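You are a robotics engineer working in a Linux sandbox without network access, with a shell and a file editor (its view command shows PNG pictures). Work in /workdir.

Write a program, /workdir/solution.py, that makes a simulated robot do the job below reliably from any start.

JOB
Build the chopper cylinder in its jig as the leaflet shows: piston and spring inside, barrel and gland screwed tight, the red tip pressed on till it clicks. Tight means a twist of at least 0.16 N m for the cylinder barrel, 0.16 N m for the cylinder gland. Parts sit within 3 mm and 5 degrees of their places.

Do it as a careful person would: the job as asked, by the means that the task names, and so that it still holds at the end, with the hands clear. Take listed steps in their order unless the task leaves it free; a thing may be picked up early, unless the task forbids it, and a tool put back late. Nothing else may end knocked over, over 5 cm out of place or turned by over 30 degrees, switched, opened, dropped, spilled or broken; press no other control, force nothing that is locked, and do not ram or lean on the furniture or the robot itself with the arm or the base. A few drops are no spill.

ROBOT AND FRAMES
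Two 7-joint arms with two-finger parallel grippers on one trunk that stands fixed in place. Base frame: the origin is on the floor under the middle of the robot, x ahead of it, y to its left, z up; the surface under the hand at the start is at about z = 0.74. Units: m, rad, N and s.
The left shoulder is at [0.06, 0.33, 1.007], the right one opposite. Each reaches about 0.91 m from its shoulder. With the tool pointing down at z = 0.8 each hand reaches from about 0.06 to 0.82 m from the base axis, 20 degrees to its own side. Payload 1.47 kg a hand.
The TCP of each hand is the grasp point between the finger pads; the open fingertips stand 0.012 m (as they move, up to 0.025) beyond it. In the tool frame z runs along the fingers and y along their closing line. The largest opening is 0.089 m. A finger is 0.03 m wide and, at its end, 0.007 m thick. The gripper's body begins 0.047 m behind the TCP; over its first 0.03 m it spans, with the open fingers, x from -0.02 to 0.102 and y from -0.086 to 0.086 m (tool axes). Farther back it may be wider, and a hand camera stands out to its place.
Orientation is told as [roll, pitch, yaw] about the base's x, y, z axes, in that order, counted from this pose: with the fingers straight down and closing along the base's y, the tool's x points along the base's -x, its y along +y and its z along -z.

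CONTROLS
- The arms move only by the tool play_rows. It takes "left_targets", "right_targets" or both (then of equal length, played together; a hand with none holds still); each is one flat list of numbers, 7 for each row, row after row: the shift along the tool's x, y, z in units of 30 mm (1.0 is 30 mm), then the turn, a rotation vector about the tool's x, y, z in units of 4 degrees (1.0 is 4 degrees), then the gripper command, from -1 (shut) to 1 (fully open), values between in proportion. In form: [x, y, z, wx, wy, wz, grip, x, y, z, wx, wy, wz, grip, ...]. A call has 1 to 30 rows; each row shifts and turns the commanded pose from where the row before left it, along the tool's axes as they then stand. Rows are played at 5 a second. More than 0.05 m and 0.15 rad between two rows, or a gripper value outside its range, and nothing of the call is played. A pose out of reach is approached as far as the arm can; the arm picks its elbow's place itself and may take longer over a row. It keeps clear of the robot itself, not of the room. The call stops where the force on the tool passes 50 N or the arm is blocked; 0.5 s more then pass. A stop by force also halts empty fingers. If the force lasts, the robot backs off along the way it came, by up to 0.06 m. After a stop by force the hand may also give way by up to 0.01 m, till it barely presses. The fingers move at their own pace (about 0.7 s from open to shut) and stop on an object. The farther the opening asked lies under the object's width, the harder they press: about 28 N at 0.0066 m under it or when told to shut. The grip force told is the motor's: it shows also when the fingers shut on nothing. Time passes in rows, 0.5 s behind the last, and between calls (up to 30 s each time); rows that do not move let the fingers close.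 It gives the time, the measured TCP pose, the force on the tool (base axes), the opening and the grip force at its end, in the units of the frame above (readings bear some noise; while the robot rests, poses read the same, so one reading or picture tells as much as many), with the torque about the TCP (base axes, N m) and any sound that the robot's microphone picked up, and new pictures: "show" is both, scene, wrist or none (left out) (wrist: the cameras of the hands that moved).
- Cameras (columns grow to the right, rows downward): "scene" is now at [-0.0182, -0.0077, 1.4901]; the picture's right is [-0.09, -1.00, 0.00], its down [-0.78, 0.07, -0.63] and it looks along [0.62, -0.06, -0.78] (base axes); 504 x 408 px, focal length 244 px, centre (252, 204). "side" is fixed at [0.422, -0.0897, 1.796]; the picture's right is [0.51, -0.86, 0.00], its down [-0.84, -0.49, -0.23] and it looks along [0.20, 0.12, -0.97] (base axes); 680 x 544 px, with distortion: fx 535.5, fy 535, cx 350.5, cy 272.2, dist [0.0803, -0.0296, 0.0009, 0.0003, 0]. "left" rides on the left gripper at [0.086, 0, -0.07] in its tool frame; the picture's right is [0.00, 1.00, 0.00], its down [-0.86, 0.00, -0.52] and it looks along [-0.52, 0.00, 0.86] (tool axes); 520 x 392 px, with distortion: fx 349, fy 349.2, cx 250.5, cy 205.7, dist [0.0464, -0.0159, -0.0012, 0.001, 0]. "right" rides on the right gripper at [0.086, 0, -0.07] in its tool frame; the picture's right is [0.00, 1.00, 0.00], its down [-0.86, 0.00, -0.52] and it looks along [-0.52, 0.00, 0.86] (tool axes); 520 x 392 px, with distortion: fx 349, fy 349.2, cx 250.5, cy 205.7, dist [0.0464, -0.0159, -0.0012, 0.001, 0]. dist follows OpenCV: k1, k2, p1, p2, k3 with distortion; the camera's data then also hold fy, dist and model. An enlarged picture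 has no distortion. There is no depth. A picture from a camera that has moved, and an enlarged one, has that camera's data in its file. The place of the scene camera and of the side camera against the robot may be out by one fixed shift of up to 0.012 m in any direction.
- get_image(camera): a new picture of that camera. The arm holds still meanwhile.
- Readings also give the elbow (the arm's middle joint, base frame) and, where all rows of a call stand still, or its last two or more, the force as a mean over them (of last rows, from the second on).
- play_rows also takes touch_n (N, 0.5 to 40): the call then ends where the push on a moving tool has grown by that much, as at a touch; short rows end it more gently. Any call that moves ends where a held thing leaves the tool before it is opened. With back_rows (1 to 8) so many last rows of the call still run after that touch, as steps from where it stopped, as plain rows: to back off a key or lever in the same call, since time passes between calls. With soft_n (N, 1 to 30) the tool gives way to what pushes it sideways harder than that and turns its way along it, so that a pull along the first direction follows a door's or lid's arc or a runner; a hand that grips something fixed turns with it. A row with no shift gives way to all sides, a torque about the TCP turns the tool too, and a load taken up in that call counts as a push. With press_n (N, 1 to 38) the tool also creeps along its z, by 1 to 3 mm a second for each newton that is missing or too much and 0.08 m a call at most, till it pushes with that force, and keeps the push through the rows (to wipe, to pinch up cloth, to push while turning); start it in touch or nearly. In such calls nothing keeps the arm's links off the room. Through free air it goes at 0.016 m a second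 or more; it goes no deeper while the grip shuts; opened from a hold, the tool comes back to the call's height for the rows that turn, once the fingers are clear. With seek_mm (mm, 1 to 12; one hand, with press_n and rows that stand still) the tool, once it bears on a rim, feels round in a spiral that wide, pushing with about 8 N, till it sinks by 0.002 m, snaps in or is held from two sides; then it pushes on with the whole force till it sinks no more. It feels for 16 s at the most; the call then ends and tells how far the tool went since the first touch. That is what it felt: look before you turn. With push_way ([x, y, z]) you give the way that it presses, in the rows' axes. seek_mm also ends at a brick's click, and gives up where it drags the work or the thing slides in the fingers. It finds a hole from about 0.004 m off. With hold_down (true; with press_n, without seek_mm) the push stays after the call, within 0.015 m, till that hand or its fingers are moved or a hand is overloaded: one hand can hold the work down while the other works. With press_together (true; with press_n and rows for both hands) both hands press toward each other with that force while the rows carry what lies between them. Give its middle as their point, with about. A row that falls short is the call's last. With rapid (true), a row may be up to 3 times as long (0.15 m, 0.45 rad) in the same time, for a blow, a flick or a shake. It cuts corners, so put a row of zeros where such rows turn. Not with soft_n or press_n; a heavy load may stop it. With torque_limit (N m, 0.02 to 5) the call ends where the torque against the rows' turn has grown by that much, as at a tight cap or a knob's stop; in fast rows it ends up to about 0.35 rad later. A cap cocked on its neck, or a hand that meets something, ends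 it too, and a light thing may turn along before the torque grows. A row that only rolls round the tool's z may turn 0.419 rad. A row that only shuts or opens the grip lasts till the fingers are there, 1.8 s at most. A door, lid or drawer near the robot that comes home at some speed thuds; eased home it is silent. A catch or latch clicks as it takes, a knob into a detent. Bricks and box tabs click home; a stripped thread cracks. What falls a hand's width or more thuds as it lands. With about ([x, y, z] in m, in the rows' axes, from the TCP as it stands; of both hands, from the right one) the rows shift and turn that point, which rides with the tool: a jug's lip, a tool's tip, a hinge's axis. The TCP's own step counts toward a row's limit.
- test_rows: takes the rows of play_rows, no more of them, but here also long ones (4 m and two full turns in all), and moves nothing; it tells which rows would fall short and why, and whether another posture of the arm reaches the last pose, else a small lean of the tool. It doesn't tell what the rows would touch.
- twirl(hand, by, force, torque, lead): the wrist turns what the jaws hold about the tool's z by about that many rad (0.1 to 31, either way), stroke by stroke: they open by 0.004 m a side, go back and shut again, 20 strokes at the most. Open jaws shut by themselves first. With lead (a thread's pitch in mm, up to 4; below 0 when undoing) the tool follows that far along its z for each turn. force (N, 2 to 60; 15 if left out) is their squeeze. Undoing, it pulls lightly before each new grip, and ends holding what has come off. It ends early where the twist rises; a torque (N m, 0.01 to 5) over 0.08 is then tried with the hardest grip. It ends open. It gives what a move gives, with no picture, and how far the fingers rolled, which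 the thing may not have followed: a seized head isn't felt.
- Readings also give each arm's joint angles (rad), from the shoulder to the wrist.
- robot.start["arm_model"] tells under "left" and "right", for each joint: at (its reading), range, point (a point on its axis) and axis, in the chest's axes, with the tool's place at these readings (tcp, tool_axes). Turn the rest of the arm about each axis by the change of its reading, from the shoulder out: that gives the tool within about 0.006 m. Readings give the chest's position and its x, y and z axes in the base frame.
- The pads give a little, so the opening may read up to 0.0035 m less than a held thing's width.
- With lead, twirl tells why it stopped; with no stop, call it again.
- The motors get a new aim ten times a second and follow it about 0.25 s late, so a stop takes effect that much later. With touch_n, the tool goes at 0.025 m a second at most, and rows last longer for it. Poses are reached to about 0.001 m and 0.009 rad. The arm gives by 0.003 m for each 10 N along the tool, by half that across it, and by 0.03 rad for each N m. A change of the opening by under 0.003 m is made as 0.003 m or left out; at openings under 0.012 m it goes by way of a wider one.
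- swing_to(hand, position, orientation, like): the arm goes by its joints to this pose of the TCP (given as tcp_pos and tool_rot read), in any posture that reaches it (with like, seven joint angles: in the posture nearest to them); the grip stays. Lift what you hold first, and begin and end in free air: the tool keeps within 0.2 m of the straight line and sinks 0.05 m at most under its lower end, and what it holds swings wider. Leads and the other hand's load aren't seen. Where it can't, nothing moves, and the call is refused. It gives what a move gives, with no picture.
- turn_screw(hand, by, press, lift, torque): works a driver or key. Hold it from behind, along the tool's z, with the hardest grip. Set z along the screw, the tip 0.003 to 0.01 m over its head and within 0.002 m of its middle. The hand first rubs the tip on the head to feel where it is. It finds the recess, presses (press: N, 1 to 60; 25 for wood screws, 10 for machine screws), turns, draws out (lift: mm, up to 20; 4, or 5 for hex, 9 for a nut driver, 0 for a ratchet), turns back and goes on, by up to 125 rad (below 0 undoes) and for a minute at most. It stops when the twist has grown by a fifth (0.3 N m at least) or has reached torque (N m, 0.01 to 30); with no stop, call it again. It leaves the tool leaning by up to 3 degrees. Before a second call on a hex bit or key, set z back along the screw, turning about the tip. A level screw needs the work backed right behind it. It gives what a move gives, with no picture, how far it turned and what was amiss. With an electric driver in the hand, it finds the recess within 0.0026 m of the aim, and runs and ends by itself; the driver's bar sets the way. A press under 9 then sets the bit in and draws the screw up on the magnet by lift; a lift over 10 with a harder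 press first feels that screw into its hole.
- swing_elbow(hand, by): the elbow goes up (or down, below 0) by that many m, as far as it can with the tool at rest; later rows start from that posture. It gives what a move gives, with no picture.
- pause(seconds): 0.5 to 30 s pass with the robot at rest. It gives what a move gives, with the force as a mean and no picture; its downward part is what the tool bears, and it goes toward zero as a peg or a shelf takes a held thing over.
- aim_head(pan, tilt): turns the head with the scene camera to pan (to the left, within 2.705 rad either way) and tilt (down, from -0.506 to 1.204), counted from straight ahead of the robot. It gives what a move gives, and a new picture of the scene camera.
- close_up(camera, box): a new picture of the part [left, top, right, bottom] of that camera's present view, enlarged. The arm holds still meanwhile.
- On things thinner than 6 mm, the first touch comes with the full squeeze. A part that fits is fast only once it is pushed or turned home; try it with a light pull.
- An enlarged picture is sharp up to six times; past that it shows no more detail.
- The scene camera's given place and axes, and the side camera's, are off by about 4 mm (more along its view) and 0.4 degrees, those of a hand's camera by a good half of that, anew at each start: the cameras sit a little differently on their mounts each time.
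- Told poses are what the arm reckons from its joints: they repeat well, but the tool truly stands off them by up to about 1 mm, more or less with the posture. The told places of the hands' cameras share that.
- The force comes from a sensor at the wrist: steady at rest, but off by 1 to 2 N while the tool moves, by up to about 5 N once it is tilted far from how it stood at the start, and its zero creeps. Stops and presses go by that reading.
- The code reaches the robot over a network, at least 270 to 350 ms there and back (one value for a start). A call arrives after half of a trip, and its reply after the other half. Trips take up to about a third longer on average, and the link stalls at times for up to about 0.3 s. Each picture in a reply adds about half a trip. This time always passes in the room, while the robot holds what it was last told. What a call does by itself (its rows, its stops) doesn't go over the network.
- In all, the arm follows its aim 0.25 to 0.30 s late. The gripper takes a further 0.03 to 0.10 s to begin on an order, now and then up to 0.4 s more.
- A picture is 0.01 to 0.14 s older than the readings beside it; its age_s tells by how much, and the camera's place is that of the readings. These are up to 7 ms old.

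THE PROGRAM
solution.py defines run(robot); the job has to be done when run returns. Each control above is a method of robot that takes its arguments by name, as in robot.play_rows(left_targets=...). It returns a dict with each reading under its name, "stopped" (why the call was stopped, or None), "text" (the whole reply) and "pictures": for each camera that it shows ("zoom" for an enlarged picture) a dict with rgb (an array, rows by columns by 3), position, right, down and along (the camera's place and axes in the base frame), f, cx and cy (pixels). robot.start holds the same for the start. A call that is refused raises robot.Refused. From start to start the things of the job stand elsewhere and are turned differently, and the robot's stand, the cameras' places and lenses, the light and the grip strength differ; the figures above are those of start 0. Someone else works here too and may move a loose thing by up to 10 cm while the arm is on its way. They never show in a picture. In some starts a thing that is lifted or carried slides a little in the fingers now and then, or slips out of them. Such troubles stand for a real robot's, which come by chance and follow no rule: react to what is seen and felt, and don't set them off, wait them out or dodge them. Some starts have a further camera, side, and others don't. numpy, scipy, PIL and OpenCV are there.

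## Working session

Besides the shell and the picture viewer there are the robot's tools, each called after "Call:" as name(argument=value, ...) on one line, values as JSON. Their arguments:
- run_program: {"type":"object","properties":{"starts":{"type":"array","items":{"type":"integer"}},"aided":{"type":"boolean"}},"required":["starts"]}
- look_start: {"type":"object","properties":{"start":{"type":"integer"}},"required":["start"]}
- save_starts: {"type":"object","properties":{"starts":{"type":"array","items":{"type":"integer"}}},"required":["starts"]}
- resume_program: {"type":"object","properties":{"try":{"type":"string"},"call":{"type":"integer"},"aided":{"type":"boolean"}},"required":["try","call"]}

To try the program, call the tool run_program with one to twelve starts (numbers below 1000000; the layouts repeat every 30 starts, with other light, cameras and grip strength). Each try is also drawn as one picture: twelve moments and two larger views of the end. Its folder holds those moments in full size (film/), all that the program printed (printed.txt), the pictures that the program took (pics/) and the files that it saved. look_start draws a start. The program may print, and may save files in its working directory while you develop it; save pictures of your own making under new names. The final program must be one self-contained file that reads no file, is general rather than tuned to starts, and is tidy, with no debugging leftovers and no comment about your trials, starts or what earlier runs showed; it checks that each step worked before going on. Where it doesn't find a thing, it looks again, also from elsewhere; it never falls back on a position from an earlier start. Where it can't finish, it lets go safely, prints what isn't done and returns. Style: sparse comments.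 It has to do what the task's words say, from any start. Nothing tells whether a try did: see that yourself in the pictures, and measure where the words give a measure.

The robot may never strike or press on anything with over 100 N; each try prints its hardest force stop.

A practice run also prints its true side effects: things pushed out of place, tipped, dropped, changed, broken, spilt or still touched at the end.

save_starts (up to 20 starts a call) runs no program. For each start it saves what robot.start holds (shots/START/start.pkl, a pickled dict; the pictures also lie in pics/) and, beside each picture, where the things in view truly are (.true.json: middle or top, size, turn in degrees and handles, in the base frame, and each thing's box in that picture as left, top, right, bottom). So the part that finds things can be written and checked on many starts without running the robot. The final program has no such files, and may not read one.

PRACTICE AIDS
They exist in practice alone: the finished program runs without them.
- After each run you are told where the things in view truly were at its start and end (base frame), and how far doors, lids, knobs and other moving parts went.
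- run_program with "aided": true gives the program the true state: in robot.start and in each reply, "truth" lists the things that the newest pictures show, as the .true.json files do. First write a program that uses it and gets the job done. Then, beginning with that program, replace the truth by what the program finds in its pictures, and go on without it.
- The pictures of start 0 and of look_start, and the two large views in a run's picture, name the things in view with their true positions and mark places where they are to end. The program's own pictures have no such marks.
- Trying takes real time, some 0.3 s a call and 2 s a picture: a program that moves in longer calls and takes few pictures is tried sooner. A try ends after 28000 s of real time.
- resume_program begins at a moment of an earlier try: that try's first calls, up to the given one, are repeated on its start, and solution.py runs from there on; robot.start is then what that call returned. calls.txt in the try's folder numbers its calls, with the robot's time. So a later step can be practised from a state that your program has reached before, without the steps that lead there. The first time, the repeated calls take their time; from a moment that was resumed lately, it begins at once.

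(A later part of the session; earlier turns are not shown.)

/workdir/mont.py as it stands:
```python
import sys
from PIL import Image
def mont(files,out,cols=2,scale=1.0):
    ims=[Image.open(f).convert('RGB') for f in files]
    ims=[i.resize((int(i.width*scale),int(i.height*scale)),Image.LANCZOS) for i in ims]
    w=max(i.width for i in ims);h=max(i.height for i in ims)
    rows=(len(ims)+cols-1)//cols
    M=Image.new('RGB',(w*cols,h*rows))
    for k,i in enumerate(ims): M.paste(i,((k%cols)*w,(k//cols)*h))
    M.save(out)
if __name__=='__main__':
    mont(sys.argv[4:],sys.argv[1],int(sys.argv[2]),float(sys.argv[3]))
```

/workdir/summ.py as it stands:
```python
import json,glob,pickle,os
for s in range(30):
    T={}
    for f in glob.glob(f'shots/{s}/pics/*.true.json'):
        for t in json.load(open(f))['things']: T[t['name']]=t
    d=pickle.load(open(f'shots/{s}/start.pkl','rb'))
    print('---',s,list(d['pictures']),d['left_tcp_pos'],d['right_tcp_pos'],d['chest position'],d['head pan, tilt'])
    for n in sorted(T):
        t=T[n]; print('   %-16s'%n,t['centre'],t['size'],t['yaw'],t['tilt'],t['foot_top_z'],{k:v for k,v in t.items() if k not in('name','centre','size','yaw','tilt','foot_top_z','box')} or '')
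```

View /workdir/m.png

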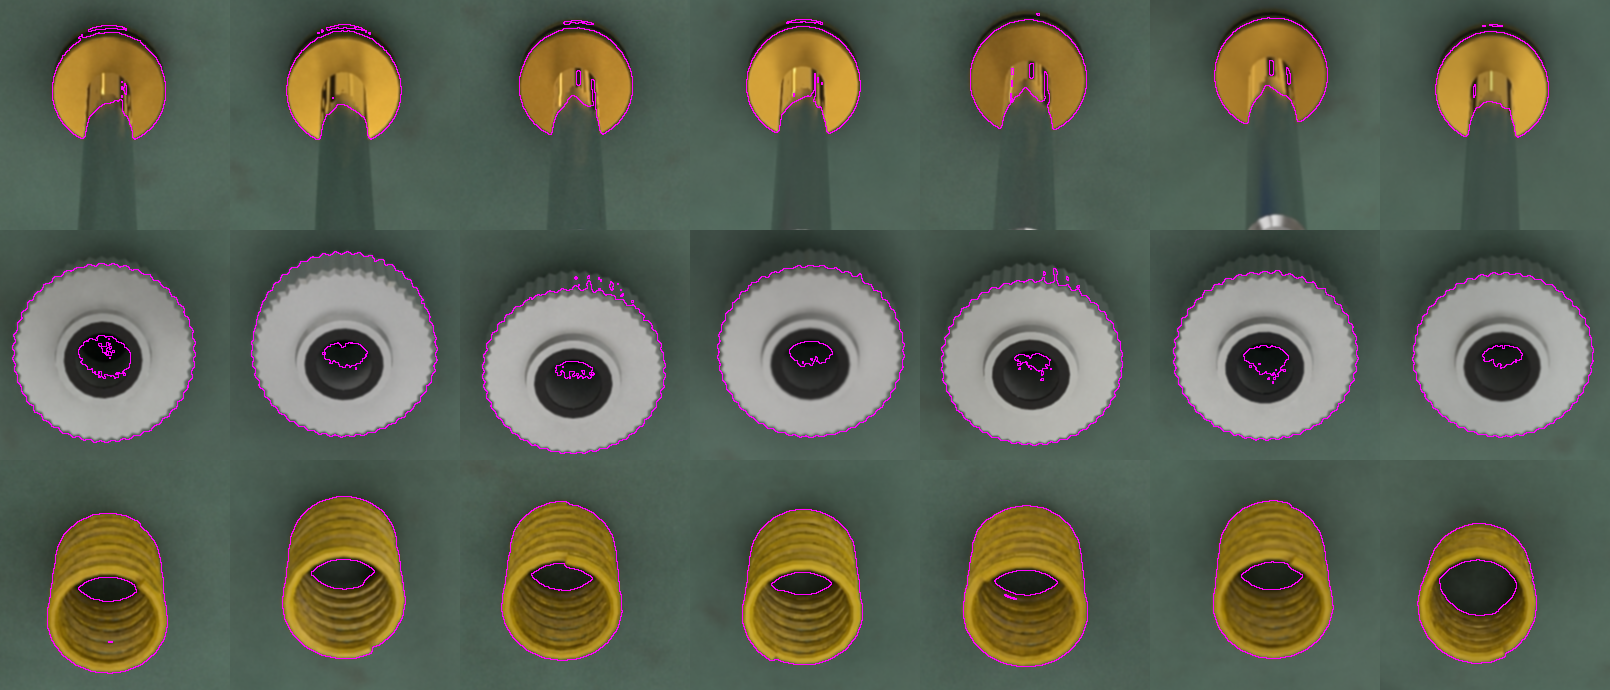

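```bash
cd /workdir; ls; ls dev; cat dev/k.py; cat dev/v.py
```

```text
dev
m.png
m2.png
mont.py
pics
reach.py
runs
shots
solution.py
start0
summ.py
e1.py
e2.py
e3.py
e4.py
e5.py
e6.py
k.py
t1.py
t2.py
t3.py
v.py
x0.py
"""Builds the chopper cylinder in its jig: barrel, piston, spring, gland, tip."""
from collections import namedtuple

import cv2
import numpy as np
from scipy.optimize import least_squares
from scipy.spatial.transform import Rotation

UP = np.array([0.0, 0.0, 1.0])
TOOL_DOWN = np.diag([-1.0, 1.0, -1.0])
OPEN = 0.0888


def turn(vector):
    return Rotation.from_rotvec(vector).as_matrix()


def rotvec(matrix):
    return Rotation.from_matrix(matrix).as_rotvec()


def unit(v):
    return v / np.linalg.norm(v)


def heading(angle):
    return np.array([np.cos(angle), np.sin(angle), 0.0])


def tool_axes(yaw, lean=0.0):
    """Tool pointing down and leaning toward yaw; a positive lean lowers the hand's camera."""
    return turn(UP * yaw) @ turn([0.0, -lean, 0.0]) @ TOOL_DOWN


def finger_reach(opening):
    """How far the fingertips stand beyond the TCP; they move on an arc."""
    return np.sqrt(0.055 ** 2 - (opening / 2 - 0.009) ** 2) - 0.030


def hand_spheres(opening):
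    """Spheres (x, y, z, radius) in the tool frame that cover fingers, body, camera and wrist."""
    tip, half = finger_reach(opening), opening / 2
    balls = []
    for side in (-1, 1):
        for x in (-0.0125, 0.0, 0.0125):
            balls += [(x, side * (half + y), tip - z, r) for y, z, r in
                      ((0.0035, 0.003, 0.003), (0.005, 0.013, 0.005), (0.007, 0.025, 0.007))]
        for x in (-0.008, 0.008):
            balls += [(x, side * (half + 0.011), tip - 0.042, 0.013), (x, side * (half + 0.018), tip - 0.062, 0.018)]
        balls += [(0, side * (half / 2 + 0.043), -0.068, 0.024), (0, side * 0.025, -0.10, 0.042)]
        balls += [(x, side * 0.009, z, 0.010) for x in (0.078, 0.096) for z in (-0.066, -0.088)]
    balls += [(0, 0, -0.065, 0.018), (0.06, 0, -0.115, 0.016)]
    balls += [(0, 0, z, 0.048) for z in (-0.14, -0.18, -0.22, -0.26)]
    return np.array(balls)


class Arm:
    """Kinematics of one arm; every method takes and gives a batch."""

    def __init__(self, model, chest):
        self.at = np.array(model["at"])
        self.limits = np.array(model["range"])
        self.points = np.array(model["point"]) + chest
        self.axes = np.array([unit(np.array(a)) for a in model["axis"]])
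        self.tcp = np.array(model["tcp"]) + chest
        self.tool = Rotation.from_matrix(np.array(model["tool_axes"]).T).as_matrix()
        self.shoulder = self.points[0]

    def forward(self, q):
        n = len(q)
        R, t = np.tile(np.eye(3), (n, 1, 1)), np.zeros((n, 3))
        points, axes = np.empty((n, 7, 3)), np.empty((n, 7, 3))
        for i in range(7):
            points[:, i], axes[:, i] = R @ self.points[i] + t, R @ self.axes[i]
            R = R @ turn(np.outer(q[:, i] - self.at[i], self.axes[i]))
            t = points[:, i] - R @ self.points[i]
        return R @ self.tcp + t, R @ self.tool, points, axes

    def seed(self, p, R):
        """Elbow-up postures that face the given tool poses."""
        out = p - 0.2 * R[:, :, 2] - self.shoulder
        q = np.tile([0.0, 0.3, 0.0, 1.8, 0.0, 1.0, 0.0], (len(p), 1))
        q[:, 0] = np.arctan2(out[:, 1], out[:, 0]) * self.axes[0, 2]
        q[:, [1, 3, 5]] = self.bends
        _, now, _, axes = self.forward(q)
        a, b = now[:, :, 1], R[:, :, 1]
        q[:, 6] = np.arctan2(np.sum(np.cross(a, b) * axes[:, 6], 1), np.sum(a * b, 1))
        return q

    bends = (0.3, 1.8, 1.0)

    def inverse(self, p, R, q=None):
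        """Joint angles for tool poses, and a cost that is infinite where the arm can't work."""
        q = self.seed(p, R) if q is None else q.copy()
        pull = np.array([0, 0, 1e-4, 0, 0.6e-4, 0, 0])
        for _ in range(30):
            at, axes_now, points, axes = self.forward(q)
            error = np.hstack([p - at, 0.3 * rotvec(R @ axes_now.transpose(0, 2, 1))])
            Jt = np.concatenate([np.cross(axes, at[:, None] - points), 0.3 * axes], 2)
            A = Jt @ Jt.transpose(0, 2, 1) + np.diag(pull + 3e-4)
            step = np.linalg.solve(A, Jt @ error[:, :, None] - (pull * q)[:, :, None])[:, :, 0]
            q += step * np.minimum(1, 0.4 / (np.abs(step).max(1, keepdims=True) + 1e-9))
        q[:, 6] = (q[:, 6] + np.pi) % (2 * np.pi) - np.pi
        room = np.minimum(q - self.limits[:, 0], self.limits[:, 1] - q).min(1)
        stretch = np.linalg.norm(points[:, 4] - self.shoulder, axis=1)
        elbow_up = points[:, 3, 2] > (self.shoulder[2] + points[:, 4, 2]) / 2
        good = (np.linalg.norm(error, axis=1) < 0.002) & (room > 0.2) & (stretch < 0.642) & elbow_up
        cost = (np.maximum(0, stretch - 0.625) / 0.017) ** 2 + 2 * np.maximum(0, 0.5 - room)
        cost += 0.5 * q[:, 2] ** 2 + 0.3 * q[:, 4] ** 2
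        return q, np.where(good, cost, np.inf)

    def spheres(self, q, balls):
        """Centres and radii of the spheres that cover the forearm and the given tool-frame spheres."""
        p, R, points, _ = self.forward(q)
        hand = p[:, None] + balls[:, :3] @ R.transpose(0, 2, 1)
        elbow, wrist, flange = points[:, 3], points[:, 4], p - 0.25 * R[:, :, 2]
        links = [wrist + (elbow - wrist) * s for s in (0, 0.2, 0.4, 0.6, 0.8, 1)] + [(wrist + flange) / 2]
        return np.concatenate([hand, np.stack(links, 1)], 1), np.r_[balls[:, 3], [0.055] * 4, 0.07, 0.07, 0.055]


Pose = namedtuple("Pose", "base axis")
Shape = namedtuple("Shape", "height width solid outline colour")

# solid: (radius, from, to) cylinders along the axis; outline: (radius, height) rings that bound the colour.
SHAPES = {
    "barrel": Shape(0.070, 0.040, [(0.020, 0, 0.070)], [(0.020, 0.0003), (0.020, 0.0697)], "blue"),
    "piston": Shape(0.104, 0.012, [(0.0155, 0, 0.014), (0.006, 0.014, 0.104)],
                    [(0.0155, 0.001), (0.0155, 0.0135)], "yellow"),
    "spring": Shape(0.036, 0.028, [(0.014, 0, 0.036)], [(0.014, 0.0015), (0.014, 0.0345)], "yellow"),
    "gland": Shape(0.0255, 0.044, [(0.0155, 0, 0.008), (0.022, 0.008, 0.022), (0.012, 0.022, 0.0255)],
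                   [(0.0145, 0), (0.022, 0.008), (0.022, 0.022), (0.012, 0.0255)], "grey"),
    "tip": Shape(0.018, 0.022, [(0.011, 0, 0.018)],
                 [(0.011, 0.0005), (0.011, 0.014), (0.0098, 0.0168), (0.007, 0.018)], "red"),
}
SEAL = [(0.0093, 0.0255)]
BOSS = [(0.0155, -0.010), (0.0155, -0.0015), (0.0140, 0.0)]
COMPASS = np.array([heading(a)[:2] for a in np.linspace(0, 2 * np.pi, 48, endpoint=False)])


def ring_points(rings, pose):
    a = unit(np.cross(pose.axis, [0.31, 0.57, 0.76]))
    circle = COMPASS @ np.array([a, np.cross(pose.axis, a)])
    return np.vstack([pose.base + z * pose.axis + r * circle for r, z in rings])


def solid_rings(name):
    return [(r, z) for r, low, high in SHAPES[name].solid for z in (low, high)]


def middle(name, pose):
    return pose.base + pose.axis * SHAPES[name].height / 2


def stance(pose):
    return "upright" if pose.axis[2] > 0.7 else "inverted" if pose.axis[2] < -0.7 else "lying"


def disc(radius):
    size = 2 * max(1, int(round(radius))) + 1
    return cv2.getStructuringElement(cv2.MORPH_ELLIPSE, (size, size))


def blobs(mask, smallest, bridge=0.0):
    """Pixel lists of the patches in a mask, largest first; gaps up to twice bridge are spanned."""
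    mask = mask.astype(np.uint8)
    count, labels = cv2.connectedComponents(cv2.dilate(mask, disc(bridge)) if bridge else mask)
    sizes = np.bincount(labels[mask > 0], minlength=count)
    return [np.argwhere((labels == i) & (mask > 0))[:, ::-1] for i in np.argsort(-sizes)[:24] if sizes[i] >= smallest]


def white_balance(rgb):
    """Channel gains that bring the green bench top to a standard colour."""
    pixels = cv2.blur(rgb, (5, 5))[::4, ::4].reshape(-1, 3).astype(float)
    r, g, b = pixels.T
    green = (g > 1.07 * r) & (g > b) & (g > 35)
    return np.array([80.0, 100.0, 88.5]) / np.median(pixels[green] if green.sum() > 200 else pixels, 0)


class View:
    """An undistorted picture with its camera's place."""

    def __init__(self, rgb, position, axes, f, centre, gains):
        self.position, self.axes, self.f, self.centre = position, axes, f, np.array(centre)
        self.rgb = cv2.GaussianBlur(rgb.astype(np.float32), (0, 0), 0.9) * gains.astype(np.float32)
        self.light = self.rgb.mean(2)

    def project(self, points):
        local = (points - self.position) @ self.axes
        return self.centre + self.f * local[..., :2] / np.maximum(local[..., 2:], 1e-3)

    def on_plane(self, pixel, z):
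        ray = self.axes @ np.r_[(pixel - self.centre) / self.f, 1.0]
        return self.position + ray * (z - self.position[2]) / ray[2]

    def scale(self, point):
        """Pixels per metre at a point."""
        return self.f / ((point - self.position) @ self.axes[:, 2])

    def mask(self, colour):
        r, g, b = np.moveaxis(np.log(self.rgb + 6), 2, 0)
        if colour == "blue":
            return (b - g > 0.20) & (b - r > 0.45)
        if colour == "red":
            return (r - g > 0.45) & (r - b > 0.45) & (g - b < 0.35)
        if colour == "yellow":
            return (g - b > 0.50) & (r - g > -0.08)
        green = (g - (r + b) / 2 > 0.085) & (g - r > 0.07) & (b - g < 0.1)
        if colour == "green":
            return green
        return ~green & (np.abs(r - g) < 0.2) & (np.abs(b - g) < 0.2)

    def cover(self, rings, pose, margin=0.0):
        """The pixels that a body of rings hides, with a margin in metres."""
        hull = cv2.convexHull(np.clip(self.project(ring_points(rings, pose)), -5000, 5000).astype(np.int32))
        mask = cv2.fillConvexPoly(np.zeros(self.light.shape, np.uint8), hull, 1)
        if margin > 0:
            cv2.polylines(mask, [hull], True, 1, max(1, int(2 * margin * self.scale(pose.base))))
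        return mask > 0

    def sample(self, image, points):
        return cv2.remap(image.astype(np.float32), self.project(points).astype(np.float32), None, cv2.INTER_LINEAR)

    def misfit(self, pixels, rings, pose):
        """How far a patch's outline lies outside a body's, in millimetres, in each direction of the picture."""
        model = self.project(ring_points(rings, pose))
        gap = (pixels @ COMPASS.T).max(0) + 0.3 - (model @ COMPASS.T).max(0)
        return 1000 * gap / self.scale(pose.base)

    def fit(self, pixels, rings, pose_of, guess, stiffness=0.0):
        """The pose_of(parameters) whose outline matches a patch best, and the mean misfit."""
        hull = cv2.convexHull(pixels.astype(np.int32))[:, 0].astype(float)
        guess = np.array(guess, float)
        grain = max(0.3, 700 / self.scale(pose_of(guess).base))

        def residual(x):
            return np.r_[self.misfit(hull, rings, pose_of(x)), stiffness * (x - guess)]

        x = least_squares(residual, guess, loss="soft_l1", f_scale=grain, diff_step=None, max_nfev=25).x
        return pose_of(x), np.abs(self.misfit(hull, rings, pose_of(x))).mean()
```

```bash
cd /workdir; cat dev/x0.py; cat dev/t3.py; cat dev/e5.py; nproc; free -g
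```

```text
import numpy as np, cv2, json
from scipy.spatial.transform import Rotation as Rot
R0=np.diag([-1.,1,-1]); UP=np.array([0,0,1.])
def rv(v): return Rot.from_rotvec(v).as_matrix()
def rpy(a): return Rot.from_euler('xyz',a).as_matrix()@R0
def to_rpy(R): return Rot.from_matrix(R@R0).as_euler('xyz')
def down(yaw,lean=0.): return rv([0,0,yaw])@rv([0,-lean,0])@R0
class X:
    def __init__(s,robot):
        s.r=robot; s.last=robot.start; s.grip={'left':1.,'right':1.}; s.n=0
    def call(s,name,**k):
        s.last={**s.last,**getattr(s.r,name)(**k)}; s.n+=1
        return s.last
    def pose(s,h): return np.array(s.last[h+'_tcp_pos']),rpy(s.last[h+'_tool_rot'])
    def rep(s,h,tag=''):
        l=s.last
        extra=[x for x in l['text'].split('\n') if not x.startswith(('time','left_','right_','chest','head','left joints','right joints'))]
        print(f"[{s.n}] {tag} t={l['time']} p={l[h+'_tcp_pos']} r={l[h+'_tool_rot']} F={l[h+'_contact_force']} T={l[h+'_torque']} w={l[h+'_gripper_width']} g={l[h+'_gripper_force']} stop={str(l['stopped'])[:110]}",' | '.join(e for e in extra if e!=l['stopped'])[:400])
    def rows(s,h,path,step=.04,turn=.13,hold=0):
        p,R=s.pose(h); out=[]
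        for p1,R1 in path:
            w=Rot.from_matrix(R.T@R1).as_rotvec()
            n=max(1,int(np.ceil(max(np.linalg.norm(p1-p)/step,np.linalg.norm(w)/turn))))
            for i in range(n):
                Ri=R@rv(w*i/n)
                out.append([*(Ri.T@(p1-p)/n/.03),*(w/n/np.radians(4)),s.grip[h]])
            p,R=p1,R1
        return out+[[0]*6+[s.grip[h]]]*hold
    def move(s,h,p,R=None,step=.04,turn=.13,hold=0,**k):
        R=s.pose(h)[1] if R is None else R
        rows=s.rows(h,[(np.array(p,float),R)],step,turn,hold)
        for i in range(0,len(rows),30):
            s.call('play_rows',**{h+'_targets':[float(x) for r in rows[i:i+30] for x in r]},**k)
            if s.last['stopped']: break
        return s.last
    def jaw(s,h,w,n=1,**k):
        s.grip[h]=float(np.clip(2*w/.0888-1,-1,1))
        return s.call('play_rows',**{h+'_targets':([0]*6+[s.grip[h]])*n},**k)
    def still(s,h,n=2,**k):
        return s.call('play_rows',**{h+'_targets':([0]*6+[s.grip[h]])*n},**k)
    def swing(s,h,p,R,**k):
        return s.call('swing_to',hand=h,position=[float(x) for x in p],orientation=[float(x) for x in to_rpy(R)],**k)
    def save(s,pic,name):
        cv2.imwrite(name+'.png',pic['rgb'][...,::-1])
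        json.dump({k:(v.tolist() if hasattr(v,'tolist') else v) for k,v in pic.items() if k!='rgb'}|{'read':{k:v for k,v in s.last.items() if k not in('pictures','text','arm_model')}},open(name+'.json','w'))
    def look(s,cam,name):
        s.save(s.call('get_image',camera=cam)['pictures'][cam],name)
    def zoom(s,cam,P,size,name):
        c=s.call('get_image',camera=cam)['pictures'][cam]
        if cam in('left','right'):
            p,R=s.pose(cam); q=R.T@(np.array(P)-p)-[.086,0,-.07]
            v=np.array([q[1],q@[-.855,0,-.5185],q@[-.5185,0,.855]])
        else: v=np.array([c[k]@(np.array(P)-c['position']) for k in('right','down','along')])
        u=np.array([c['cx'],c['cy']])+c['f']*v[:2]/v[2]; H,W=c['rgb'].shape[:2]
        hw=c['f']*size/v[2]/2; hh=hw*H/W
        box=[max(0,u[0]-hw),max(0,u[1]-hh),min(W,u[0]+hw),min(H,u[1]+hh)]
        s.save(s.call('close_up',camera=cam,box=[int(b) for b in box])['pictures']['zoom'],name)
    def truth(s):
        t=s.last.get('truth')
        if t:
            for a in (t['things'] if isinstance(t,dict) else t): print('    ',a['name'],a['centre'],a['yaw'],a['tilt'],a['foot_top_z'],{k:v for k,v in a.items() if k not in('name','centre','size','yaw','tilt','foot_top_z','box')} or '')
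    def tr(s,name,cam='side'):
        s.call('get_image',camera=cam)
        for a in s.last['truth']:
            if name in a['name']:
                print('    ',a['name'],a['centre'],a['yaw'],a['tilt'],a['foot_top_z'],{k:v for k,v in a.items() if k not in('name','centre','size','yaw','tilt','foot_top_z','box')} or ''); return np.array(a['centre'])
    def exact(s,h,p,R=None,**k):
        s.move(h,p,R,**k)
        for i in range(3):
            if np.linalg.norm(s.pose(h)[0]-p)<.0005: break
            s.move(h,p,R)
exec(open('k.py').read()+open('v.py').read())
import json,glob,pickle,time
np.set_printoptions(precision=2,suppress=True,linewidth=200)
def load(f,gains=None):
    d=json.load(open(f[:-4]+'.json'));rgb=cv2.imread(f)[...,::-1]
    return View(rgb,np.array(d['position']),np.array([d['right'],d['down'],d['along']]).T,d['f'],(d['cx'],d['cy']),white_balance(rgb) if gains is None else gains),d
if __name__=='__main__':
  def joint(name,getpx,rings_of,r0,lying=False):
    D=[]
    for f in sorted(glob.glob(f'../runs/011*/{name}.png')):
        v,d=load(f);px=getpx(v);hull=cv2.convexHull(px.astype(np.int32))[:,0].astype(float)
        T=json.load(open(f.rsplit('/',1)[0]+'/T.json')); t=[t for n,t in T.items() if (name in n and not(name=='tip' and 'piston' in n))][0]
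        D.append((v,hull,t))
    def pose(x,t):
        if lying: a=heading(x[2]); return Pose(np.r_[np.array(t['centre'][:2])+x[:2]/1000,.76]-a*.035,a)
        return Pose(np.r_[np.array(t['centre'][:2])+x[:2]/1000,.74],UP)
    def res(x):
        rings=rings_of(x[:len(r0)]/1000)
        return np.concatenate([v.misfit(h,rings,pose(x[len(r0)+3*i:][:3],t)) for i,(v,h,t) in enumerate(D)]+[.02*(x[:len(r0)]-r0)])
    x=least_squares(res,np.r_[r0,np.concatenate([[0,0,np.radians(t['yaw'])] for _,_,t in D])],loss='soft_l1',f_scale=.3).x
    print(name,x[:len(r0)],'rms',np.abs(res(x)).mean()); print(x[len(r0):].reshape(-1,3).T[:2])
    if lying: print(np.degrees(x[len(r0)+2::3]),[t['yaw'] for _,_,t in D])
  def big(c,br=6):
    def f(v):
        B=blobs(v.mask(c),300,br); return min(B,key=lambda b:np.linalg.norm(b.mean(0)-[260,170]))
    return f
  joint('barrel',big('blue'),lambda r:[(r[0],r[1]),(r[0],.07-r[1])],[20,.3],True)
  joint('spring',big('yellow'),lambda r:[(r[0],.018-r[1]),(r[0],.018+r[1])],[14,16.5])
  joint('piston',big('yellow'),lambda r:[(r[0],r[1]),(r[0],.0135)],[15.5,1])
  joint('tip',big('red'),lambda r:[(r[0],r[1]),(r[0],.018-r[2]),(r[0]-.134*r[2],.018-.5*r[2]),(r[0]-.5*r[2],.018-.134*r[2]),(r[0]-r[2],.018)],[11,.5,4])
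  def seal(v):
    return min(blobs(v.light<.5*np.percentile(v.light[150:250,200:320],80),1500),key=lambda b:np.linalg.norm(b.mean(0)-[260,200]) if len(b)<12000 else 1e9)
  joint('gland',seal,lambda r:[(r[0],.0255)],[9.3])
  joint('gland',big('grey',0),lambda r:[(r[0],r[1]),(r[0],.022)],[22,8])
  T=[]
  for n,c in(('piston','yellow'),('gland','grey'),('spring','yellow')):
    row=[]
    for f in sorted(glob.glob(f'../runs/011*/{n}.png'))[:7]:
        v,d=load(f);im=v.rgb.clip(0,255).astype(np.uint8).copy();m=v.mask(c).astype(np.uint8)
        im[cv2.morphologyEx(m,cv2.MORPH_GRADIENT,np.ones((2,2)))>0]=(255,0,255); row.append(im[70:300,150:380])
    T.append(np.hstack(row))
  cv2.imwrite('../m.png',np.vstack(T)[...,::-1])
def run(robot):
    x=X(robot)
    A={h:Arm(robot.start['arm_model'][h],np.array([0,0,1.007])) for h in('left','right')}
    def go(h,p,R):
        q,c=A[h].inverse(np.array([p],float),np.array([R])); 
        x.swing(h,p,R,like=[float(v) for v in q[0]]); x.rep(h,'go'); print('    ',q[0].round(2),c,x.last[h+'_joint angles'])
    T={t['name']:t for t in robot.start['truth']}
    go('right',[.25,-.55,1.0],down(0)); go('left',[.25,.55,1.0],down(0.2+np.pi/2))
    x.look('scene','s0')
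    if T['rod tip']['centre'][0]>.55:
        h='left'; R=down(.3)
        go(h,[.572,-.119,.85],R); x.grip[h]=0
        x.exact(h,np.array([.572,-.119,.7685]),R); x.jaw(h,0); x.rep(h,'tip')
        x.move(h,[.572,-.119,.9]); x.move(h,[.643,.183,.9]); x.exact(h,np.array([.643,.183,.878]))
        x.move(h,[.643,.183,.85],step=.002,touch_n=4); x.rep(h,'touch'); x.tr('tip',h)
        for f in (6,10,14,18,24,30,36):
            x.still(h,6,press_n=f); x.rep(h,'press %d'%f); x.tr('tip',h)
        x.jaw(h,.05); x.move(h,x.pose(h)[0]+[0,0,.04]); x.tr('tip',h)
        x.jaw(h,0); x.move(h,x.pose(h)[0]-[0,0,.05],step=.002,touch_n=3); x.rep(h,'top')
        x.still(h,6,press_n=36); x.rep(h,'press'); x.tr('tip',h)
        x.move(h,x.pose(h)[0]+[0,0,.06]); x.move(h,[.63,.05,.9]); x.move(h,[.63,.05,.82]); x.move(h,[.63,.05,.80],step=.002,touch_n=3); x.rep(h,'boss')
        x.still(h,3); x.rep(h,'boss')
        x.move(h,[.63,.05,.9]); x.zoom('scene',[.643,.183,.8],.15,'s1')
        return
    h='left'; B=np.array([.576,.165,.76]); R=down(np.radians(4),.52)
    x.jaw(h,.066); go(h,B-.08*R[:,2],R)
    x.move(h,B-.009*R[:,2],R,step=.02,touch_n=5); x.jaw(h,0); x.rep(h,'shut')
    p,R=x.pose(h); off=R.T@(B-p); x.move(h,p+[0,0,.2])
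    S=np.array([.50,.06,.775]); R2=down(np.radians(180-32),.52-np.pi/2)
    go(h,S+[0,0,.12]-R2@off,R2); x.move(h,S+[0,0,.01]-R2@off,R2); x.look('scene','a1')
    x.move(h,S+[0,0,-.004]-R2@off,R2,step=.002,touch_n=3); x.rep(h,'touch'); x.jaw(h,.07)
    x.move(h,x.pose(h)[0]-.07*R2[:,2]+[0,0,.02]); x.move(h,x.pose(h)[0]+[0,0,.12]); B=x.tr('barrel',h)
    go(h,[.25,.55,1.0],down(0.2+np.pi/2))
    h='right'; lean=-.15; y0=np.radians(203); R=down(y0,lean); ref=np.array([0,0,.014])
    go(h,B+[0,0,.021]-R@ref-.08*R[:,2],R); x.exact(h,B+[0,0,.021]-R@ref,R); x.jaw(h,0); x.rep(h,'shut')
    x.move(h,x.pose(h)[0]+[0,0,.06]); F=np.array([.73,-.05,.784])
    R=down(y0+.6,lean)
    x.move(h,F+[0,0,.066]-R@ref,R); x.exact(h,F+[0,0,.062]-R@ref,R); x.rep(h,'over'); x.tr('barrel',h)
    x.move(h,F+[0,0,.045]-R@ref,R,step=.002,touch_n=3); x.rep(h,'touch'); x.tr('barrel',h)
    G=np.r_[F[:2],(x.pose(h)[0]+R@ref)[2]]
    def arc(a,b,z0,z1,step,**k):
        n=int(np.ceil(abs(b-a)/step)); path=[]
        for i in range(1,n+1):
            R=down(y0+a+(b-a)*i/n,lean); path.append((np.r_[G[:2],z0+(z1-z0)*i/n]-R@ref,R))
        rows=x.rows(h,path,turn=.149)
        return x.call('play_rows',**{h+'_targets':[float(v) for r in rows for v in r]},**k)
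    for i in range(24):
        r=arc(.6,-.6,G[2],G[2]-.0003,.1,torque_limit=.1); x.rep(h,'stroke')
        if r['stopped']: break
        G[2]-=.0003
        x.jaw(h,.048); arc(-.6,.6,G[2],G[2],.14); x.jaw(h,0)
        if i%4==0: x.tr('barrel',h)
    x.tr('barrel',h)
    a=np.arctan2(-x.pose(h)[1][1,0],-x.pose(h)[1][0,0])%(2*np.pi)-y0
    x.jaw(h,.048); arc(a,.6,G[2],G[2],.14); x.jaw(h,0); x.rep(h,'regrip'); a=.6
    for i in range(24):
        arc(a,a-.05,G[2],G[2],.025); a-=.05; x.rep(h,'step')
        if i%3==2: x.tr('barrel',h)
    x.truth()
2
               total        used        free      shared  buff/cache   available
Mem:               3           0           3           0           0           3
Swap:              0           0           0
```

```bash
cd /workdir; python3 summ.py | head -70; ls runs; ls runs/011_start1; python3 mont.py m.png 2 1 runs/011_start1/scene.png runs/011_start1/tile0.png runs/011_start6/scene.png runs/011_start6/tile1.png
```

```text
--- 0 ['scene', 'right', 'left', 'side'] [0.4381, 0.149, 1.0467] [0.4262, -0.1792, 1.027] [0.0, -0.0, 1.007] [-0.093, 0.895]
   cylinder barrel  [0.494, 0.024, 0.76] [0.04, 0.04, 0.07] -179.0 90 [0.74, 0.78] 
   cylinder foot    [0.624, 0.05, 0.768] [0.054, 0.067, 0.032] -90.0 0 [0.752, 0.784] 
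   cylinder gland   [0.667, -0.228, 0.753] [0.044, 0.044, 0.026] -167.0 0 [0.74, 0.765] 
   piston with rod  [0.643, 0.183, 0.792] [0.031, 0.031, 0.104] 67.0 0 [0.74, 0.844] 
   return spring    [0.579, -0.18, 0.758] [0.028, 0.028, 0.036] 35.0 0 [0.74, 0.776] 
   rod tip          [0.572, -0.119, 0.749] [0.022, 0.022, 0.018] 23.0 0 [0.74, 0.758] 
--- 1 ['scene', 'right', 'left', 'side'] [0.3862, 0.2562, 1.0713] [0.4431, -0.1334, 1.0447] [-0.0002, 0.0001, 1.007] [0.161, 0.852]
   cylinder barrel  [0.721, 0.212, 0.76] [0.04, 0.04, 0.07] -52.0 90 [0.74, 0.78] 
   cylinder foot    [0.623, 0.1, 0.768] [0.054, 0.067, 0.032] -90.0 0 [0.752, 0.784] 
   cylinder gland   [0.724, -0.06, 0.753] [0.044, 0.044, 0.026] 8.0 0 [0.74, 0.765] 
   piston with rod  [0.54, 0.318, 0.792] [0.031, 0.031, 0.104] -147.0 0 [0.74, 0.844] 
   return spring    [0.522, 0.096, 0.758] [0.028, 0.028, 0.036] -89.0 0 [0.74, 0.776] 
   rod tip          [0.613, -0.089, 0.749] [0.022, 0.022, 0.018] -11.0 0 [0.74, 0.758] 
--- 2 ['scene', 'right', 'left', 'side'] [0.3672, 0.1358, 1.0965] [0.3161, -0.6381, 1.0854] [-0.0001, -0.0002, 1.007] [-0.058, 0.831]
   cylinder barrel  [0.57, -0.005, 0.76] [0.04, 0.04, 0.07] 168.0 90 [0.74, 0.78] 
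   cylinder gland   [0.763, -0.287, 0.753] [0.044, 0.044, 0.026] -124.0 0 [0.74, 0.765] 
   piston with rod  [0.673, 0.071, 0.792] [0.031, 0.031, 0.104] 33.0 0 [0.74, 0.844] 
   return spring    [0.695, -0.296, 0.758] [0.028, 0.028, 0.036] -95.0 0 [0.74, 0.776] 
   rod tip          [0.803, 0.034, 0.749] [0.022, 0.022, 0.018] -35.0 0 [0.74, 0.758] 
--- 3 ['scene', 'right', 'left', 'side'] [0.299, 0.6514, 0.998] [0.374, -0.1163, 1.0945] [0.0, -0.0001, 1.0071] [0.398, 0.934]
   cylinder barrel  [0.76, 0.175, 0.76] [0.04, 0.04, 0.07] -171.0 90 [0.74, 0.78] 
   cylinder gland   [0.635, -0.031, 0.753] [0.044, 0.044, 0.026] 127.0 0 [0.74, 0.765] 
   piston with rod  [0.622, 0.267, 0.792] [0.031, 0.031, 0.104] -60.0 0 [0.74, 0.844] 
   return spring    [0.72, 0.325, 0.758] [0.028, 0.028, 0.036] -44.0 0 [0.74, 0.776] 
   rod tip          [0.657, -0.145, 0.749] [0.022, 0.022, 0.018] 28.0 0 [0.74, 0.758] 
--- 4 ['scene', 'right', 'left', 'side'] [0.4089, 0.217, 1.0673] [0.3687, -0.1307, 1.0742] [-0.0, -0.0001, 1.007] [0.056, 0.915]
   cylinder barrel  [0.426, 0.122, 0.76] [0.04, 0.04, 0.07] 47.0 90 [0.74, 0.78] 
   cylinder foot    [0.624, 0.05, 0.768] [0.054, 0.067, 0.032] -90.0 0 [0.752, 0.784] 
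   cylinder gland   [0.737, -0.018, 0.753] [0.044, 0.044, 0.026] -67.0 0 [0.74, 0.765] 
   piston with rod  [0.631, 0.191, 0.792] [0.031, 0.031, 0.104] 42.0 0 [0.74, 0.844] 
   return spring    [0.633, -0.162, 0.758] [0.028, 0.028, 0.036] -132.0 0 [0.74, 0.776] 
   rod tip          [0.525, -0.155, 0.749] [0.022, 0.022, 0.018] -3.0 0 [0.74, 0.758] 
--- 5 ['scene', 'right', 'left', 'side'] [0.4403, 0.3027, 1.0069] [0.4323, -0.166, 1.0569] [0.0, 0.0, 1.007] [0.262, 0.885]
   cylinder barrel  [0.549, 0.328, 0.76] [0.04, 0.04, 0.07] -54.0 90 [0.74, 0.78] 
   cylinder foot    [0.674, 0.1, 0.768] [0.054, 0.067, 0.032] -90.0 0 [0.752, 0.784] 
   cylinder gland   [0.589, 0.222, 0.753] [0.044, 0.044, 0.026] -2.0 0 [0.74, 0.765] 
   piston with rod  [0.521, -0.061, 0.792] [0.031, 0.031, 0.104] 32.0 0 [0.74, 0.844] 
   return spring    [0.64, -0.003, 0.758] [0.028, 0.028, 0.036] -152.0 0 [0.74, 0.776] 
   rod tip          [0.702, -0.112, 0.749] [0.022, 0.022, 0.018] -149.0 0 [0.74, 0.758] 
--- 6 ['scene', 'right', 'left', 'side'] [0.4132, 0.209, 1.0317] [0.4527, -0.0942, 1.0518] [-0.0, 0.0, 1.0068] [0.232, 0.923]
   cylinder barrel  [0.519, 0.01, 0.76] [0.04, 0.04, 0.07] 8.0 90 [0.74, 0.78] 
   cylinder foot    [0.624, 0.05, 0.768] [0.054, 0.067, 0.032] -90.0 0 [0.752, 0.784] 
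   cylinder gland   [0.611, 0.157, 0.753] [0.044, 0.044, 0.026] 173.0 0 [0.74, 0.765] 
   leaflet          [0.834, -0.029, 0.873] [0.42, 0.193, 0.265] -82.0 0 [0.74, 1.005] 
   piston with rod  [0.505, 0.075, 0.792] [0.031, 0.031, 0.104] 47.0 0 [0.74, 0.844] 
   return spring    [0.596, 0.229, 0.758] [0.028, 0.028, 0.036] -76.0 0 [0.74, 0.776] 
   rod tip          [0.652, -0.049, 0.749] [0.022, 0.022, 0.018] 133.0 0 [0.74, 0.758] 
--- 7 ['scene', 'right', 'left', 'side'] [0.4658, 0.2576, 1.0446] [0.4356, -0.1574, 1.0725] [0.0002, 0.0001, 1.007] [0.12, 0.831]
   cylinder barrel  [0.582, 0.095, 0.76] [0.04, 0.04, 0.07] 59.0 90 [0.74, 0.78] 
   cylinder foot    [0.674, 0.1, 0.768] [0.054, 0.067, 0.032] -90.0 0 [0.752, 0.784] 
   cylinder gland   [0.708, -0.186, 0.753] [0.044, 0.044, 0.026] 172.0 0 [0.74, 0.765] 
   piston with rod  [0.654, 0.331, 0.792] [0.031, 0.031, 0.104] 171.0 0 [0.74, 0.844] 
   return spring    [0.673, 0.218, 0.758] [0.028, 0.028, 0.036] -173.0 0 [0.74, 0.776] 
   rod tip          [0.719, -0.029, 0.749] [0.022, 0.022, 0.018] -180.0 0 [0.74, 0.758] 
--- 8 ['scene', 'right', 'left', 'side'] [0.3735, 0.1175, 1.0695] [0.4035, -0.227, 1.0685] [0.0, -0.0, 1.0071] [-0.047, 0.867]
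   cylinder barrel  [0.558, 0.193, 0.76] [0.04, 0.04, 0.07] -142.0 90 [0.74, 0.78] 
   cylinder foot    [0.623, 0.0, 0.768] [0.054, 0.067, 0.032] -90.0 0 [0.752, 0.784] 
   cylinder gland   [0.571, -0.164, 0.753] [0.044, 0.044, 0.026] -158.0 0 [0.74, 0.765] 
   piston with rod  [0.756, -0.189, 0.792] [0.031, 0.031, 0.104] -66.0 0 [0.74, 0.844] 
   return spring    [0.497, -0.136, 0.758] [0.028, 0.028, 0.036] -43.0 0 [0.74, 0.776] 
   rod tip          [0.437, 0.028, 0.749] [0.022, 0.022, 0.018] -107.0 0 [0.74, 0.758] 
--- 9 ['scene', 'right', 'left', 'side'] [0.3523, 0.1705, 1.1028] [0.3773, -0.1054, 1.091] [-0.0001, 0.0002, 1.0069] [0.157, 0.878]
   cylinder barrel  [0.688, 0.19, 0.76] [0.04, 0.04, 0.07] -114.0 90 [0.74, 0.78] 
   cylinder foot    [0.623, 0.05, 0.768] [0.054, 0.067, 0.032] -90.0 0 [0.752, 0.784] 
   cylinder gland   [0.712, -0.121, 0.753] [0.044, 0.044, 0.026] 44.0 0 [0.74, 0.765] 
   piston with rod  [0.5, 0.047, 0.792] [0.031, 0.031, 0.104] 127.0 0 [0.74, 0.844] 
   return spring    [0.722, -0.003, 0.758] [0.028, 0.028, 0.036] -125.0 0 [0.74, 0.776] 
   rod tip          [0.736, 0.1, 0.749] [0.022, 0.022, 0.018] -124.0 0 [0.74, 0.758] 
--- 10 ['scene', 'right', 'left', 'side'] [0.4264, 0.1801, 1.0656] [0.4347, -0.1583, 1.03] [-0.0, -0.0001, 1.007] [-0.065, 0.913]
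003_start0
004_start0
005_start0
006_start0
007_start0
008_start0
009_start0
010_start0
010_start21
011_start1
011_start11
011_start14
011_start21
011_start28
011_start3
011_start6
011_start9
T.json
barrel.json
barrel.png
calls.txt
film
film.png
gland.json
gland.png
pics
piston.json
piston.png
printed.txt
scene.json
scene.png
solution.py
spring.json
spring.png
tile0.json
tile0.png
tile1.json
tile1.png
tip.json
tip.pngTraceback (most recent call last):
  File "/workdir/summ.py", line 9, in <module>
    t=T[n]; print('   %-16s'%n,t['centre'],t['size'],t['yaw'],t['tilt'],t['foot_top_z'],{k:v for k,v in t.items() if k not in('name','centre','size','yaw','tilt','foot_top_z','box')} or '')
            ~~~~~^^^^^^^^^^^^^^^^^^^^^^^^^^^^^^^^^^^^^^^^^^^^^^^^^^^^^^^^^^^^^^^^^^^^^^^^^^^^^^^^^^^^^^^^^^^^^^^^^^^^^^^^^^^^^^^^^^^^^^^^^^^^^^^^^^^^^^^^^^^^^^^^^^^^^^^^^^^^^^^^^^^^^^^^^^^^
BrokenPipeError: [Errno 32] Broken pipe
```

View /workdir/m.png

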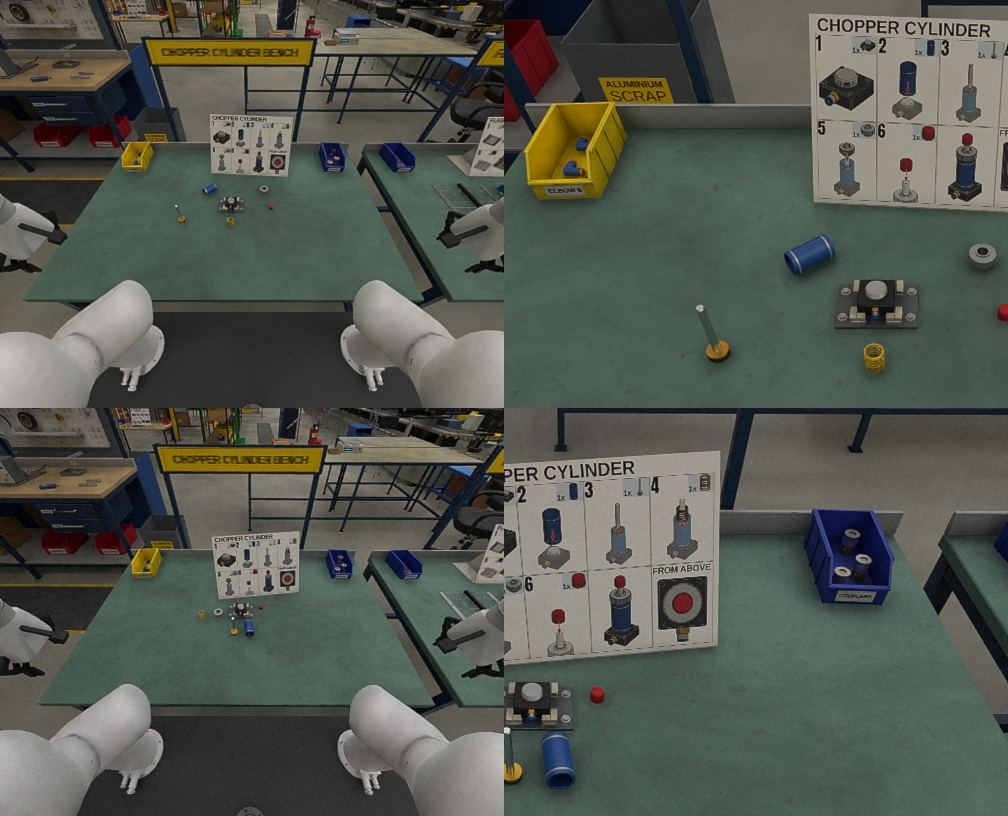

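```bash
cd /workdir; ls runs/006_start0 runs/007_start0 runs/008_start0 runs/009_start0; python3 mont.py m.png 3 0.8 runs/006_start0/z0.png runs/006_start0/z1.png runs/006_start0/z3.png runs/007_start0/a*.png runs/008_start0/b*.png | head; python3 -c "
from PIL import Image;print(Image.open('m.png').size)"
```

```text
runs/006_start0:
a0.json
a0.png
a1.json
a1.png
a2.json
a2.png
a3.json
a3.png
b0.json
b0.png
calls.txt
film
film.png
g0.json
g0.png
g1.json
g1.png
g2.json
g2.png
p0.json
p0.png
pics
printed.txt
solution.py
z0.json
z0.png
z1.json
z1.png
z2.json
z2.png
z3.json
z3.png
z4.json
z4.png

runs/007_start0:
a0.json
a0.png
a1.json
a1.png
a2.json
a2.png
a3.json
a3.png
a4.json
a4.png
b0.json
b0.png
calls.txt
film
film.png
pics
printed.txt
s0.json
s0.png
solution.py

runs/008_start0:
a0.json
a0.png
a1.json
a1.png
a2.json
a2.png
a3.json
a3.png
a4.json
a4.png
a5.json
a5.png
a6.json
a6.png
a7.json
a7.png
a8.json
a8.png
a9.json
a9.png
b0.json
b0.png
b1.json
b1.png
b2.json
b2.png
calls.txt
film
film.png
pics
printed.txt
solution.py

runs/009_start0:
a9.json
a9.png
b1.json
b1.png
b2.json
b2.png
b3.json
b3.png
b4.json
b4.png
calls.txt
film
film.png
pics
printed.txt
s0.json
s0.png
solution.py
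(1248, 1304)
```

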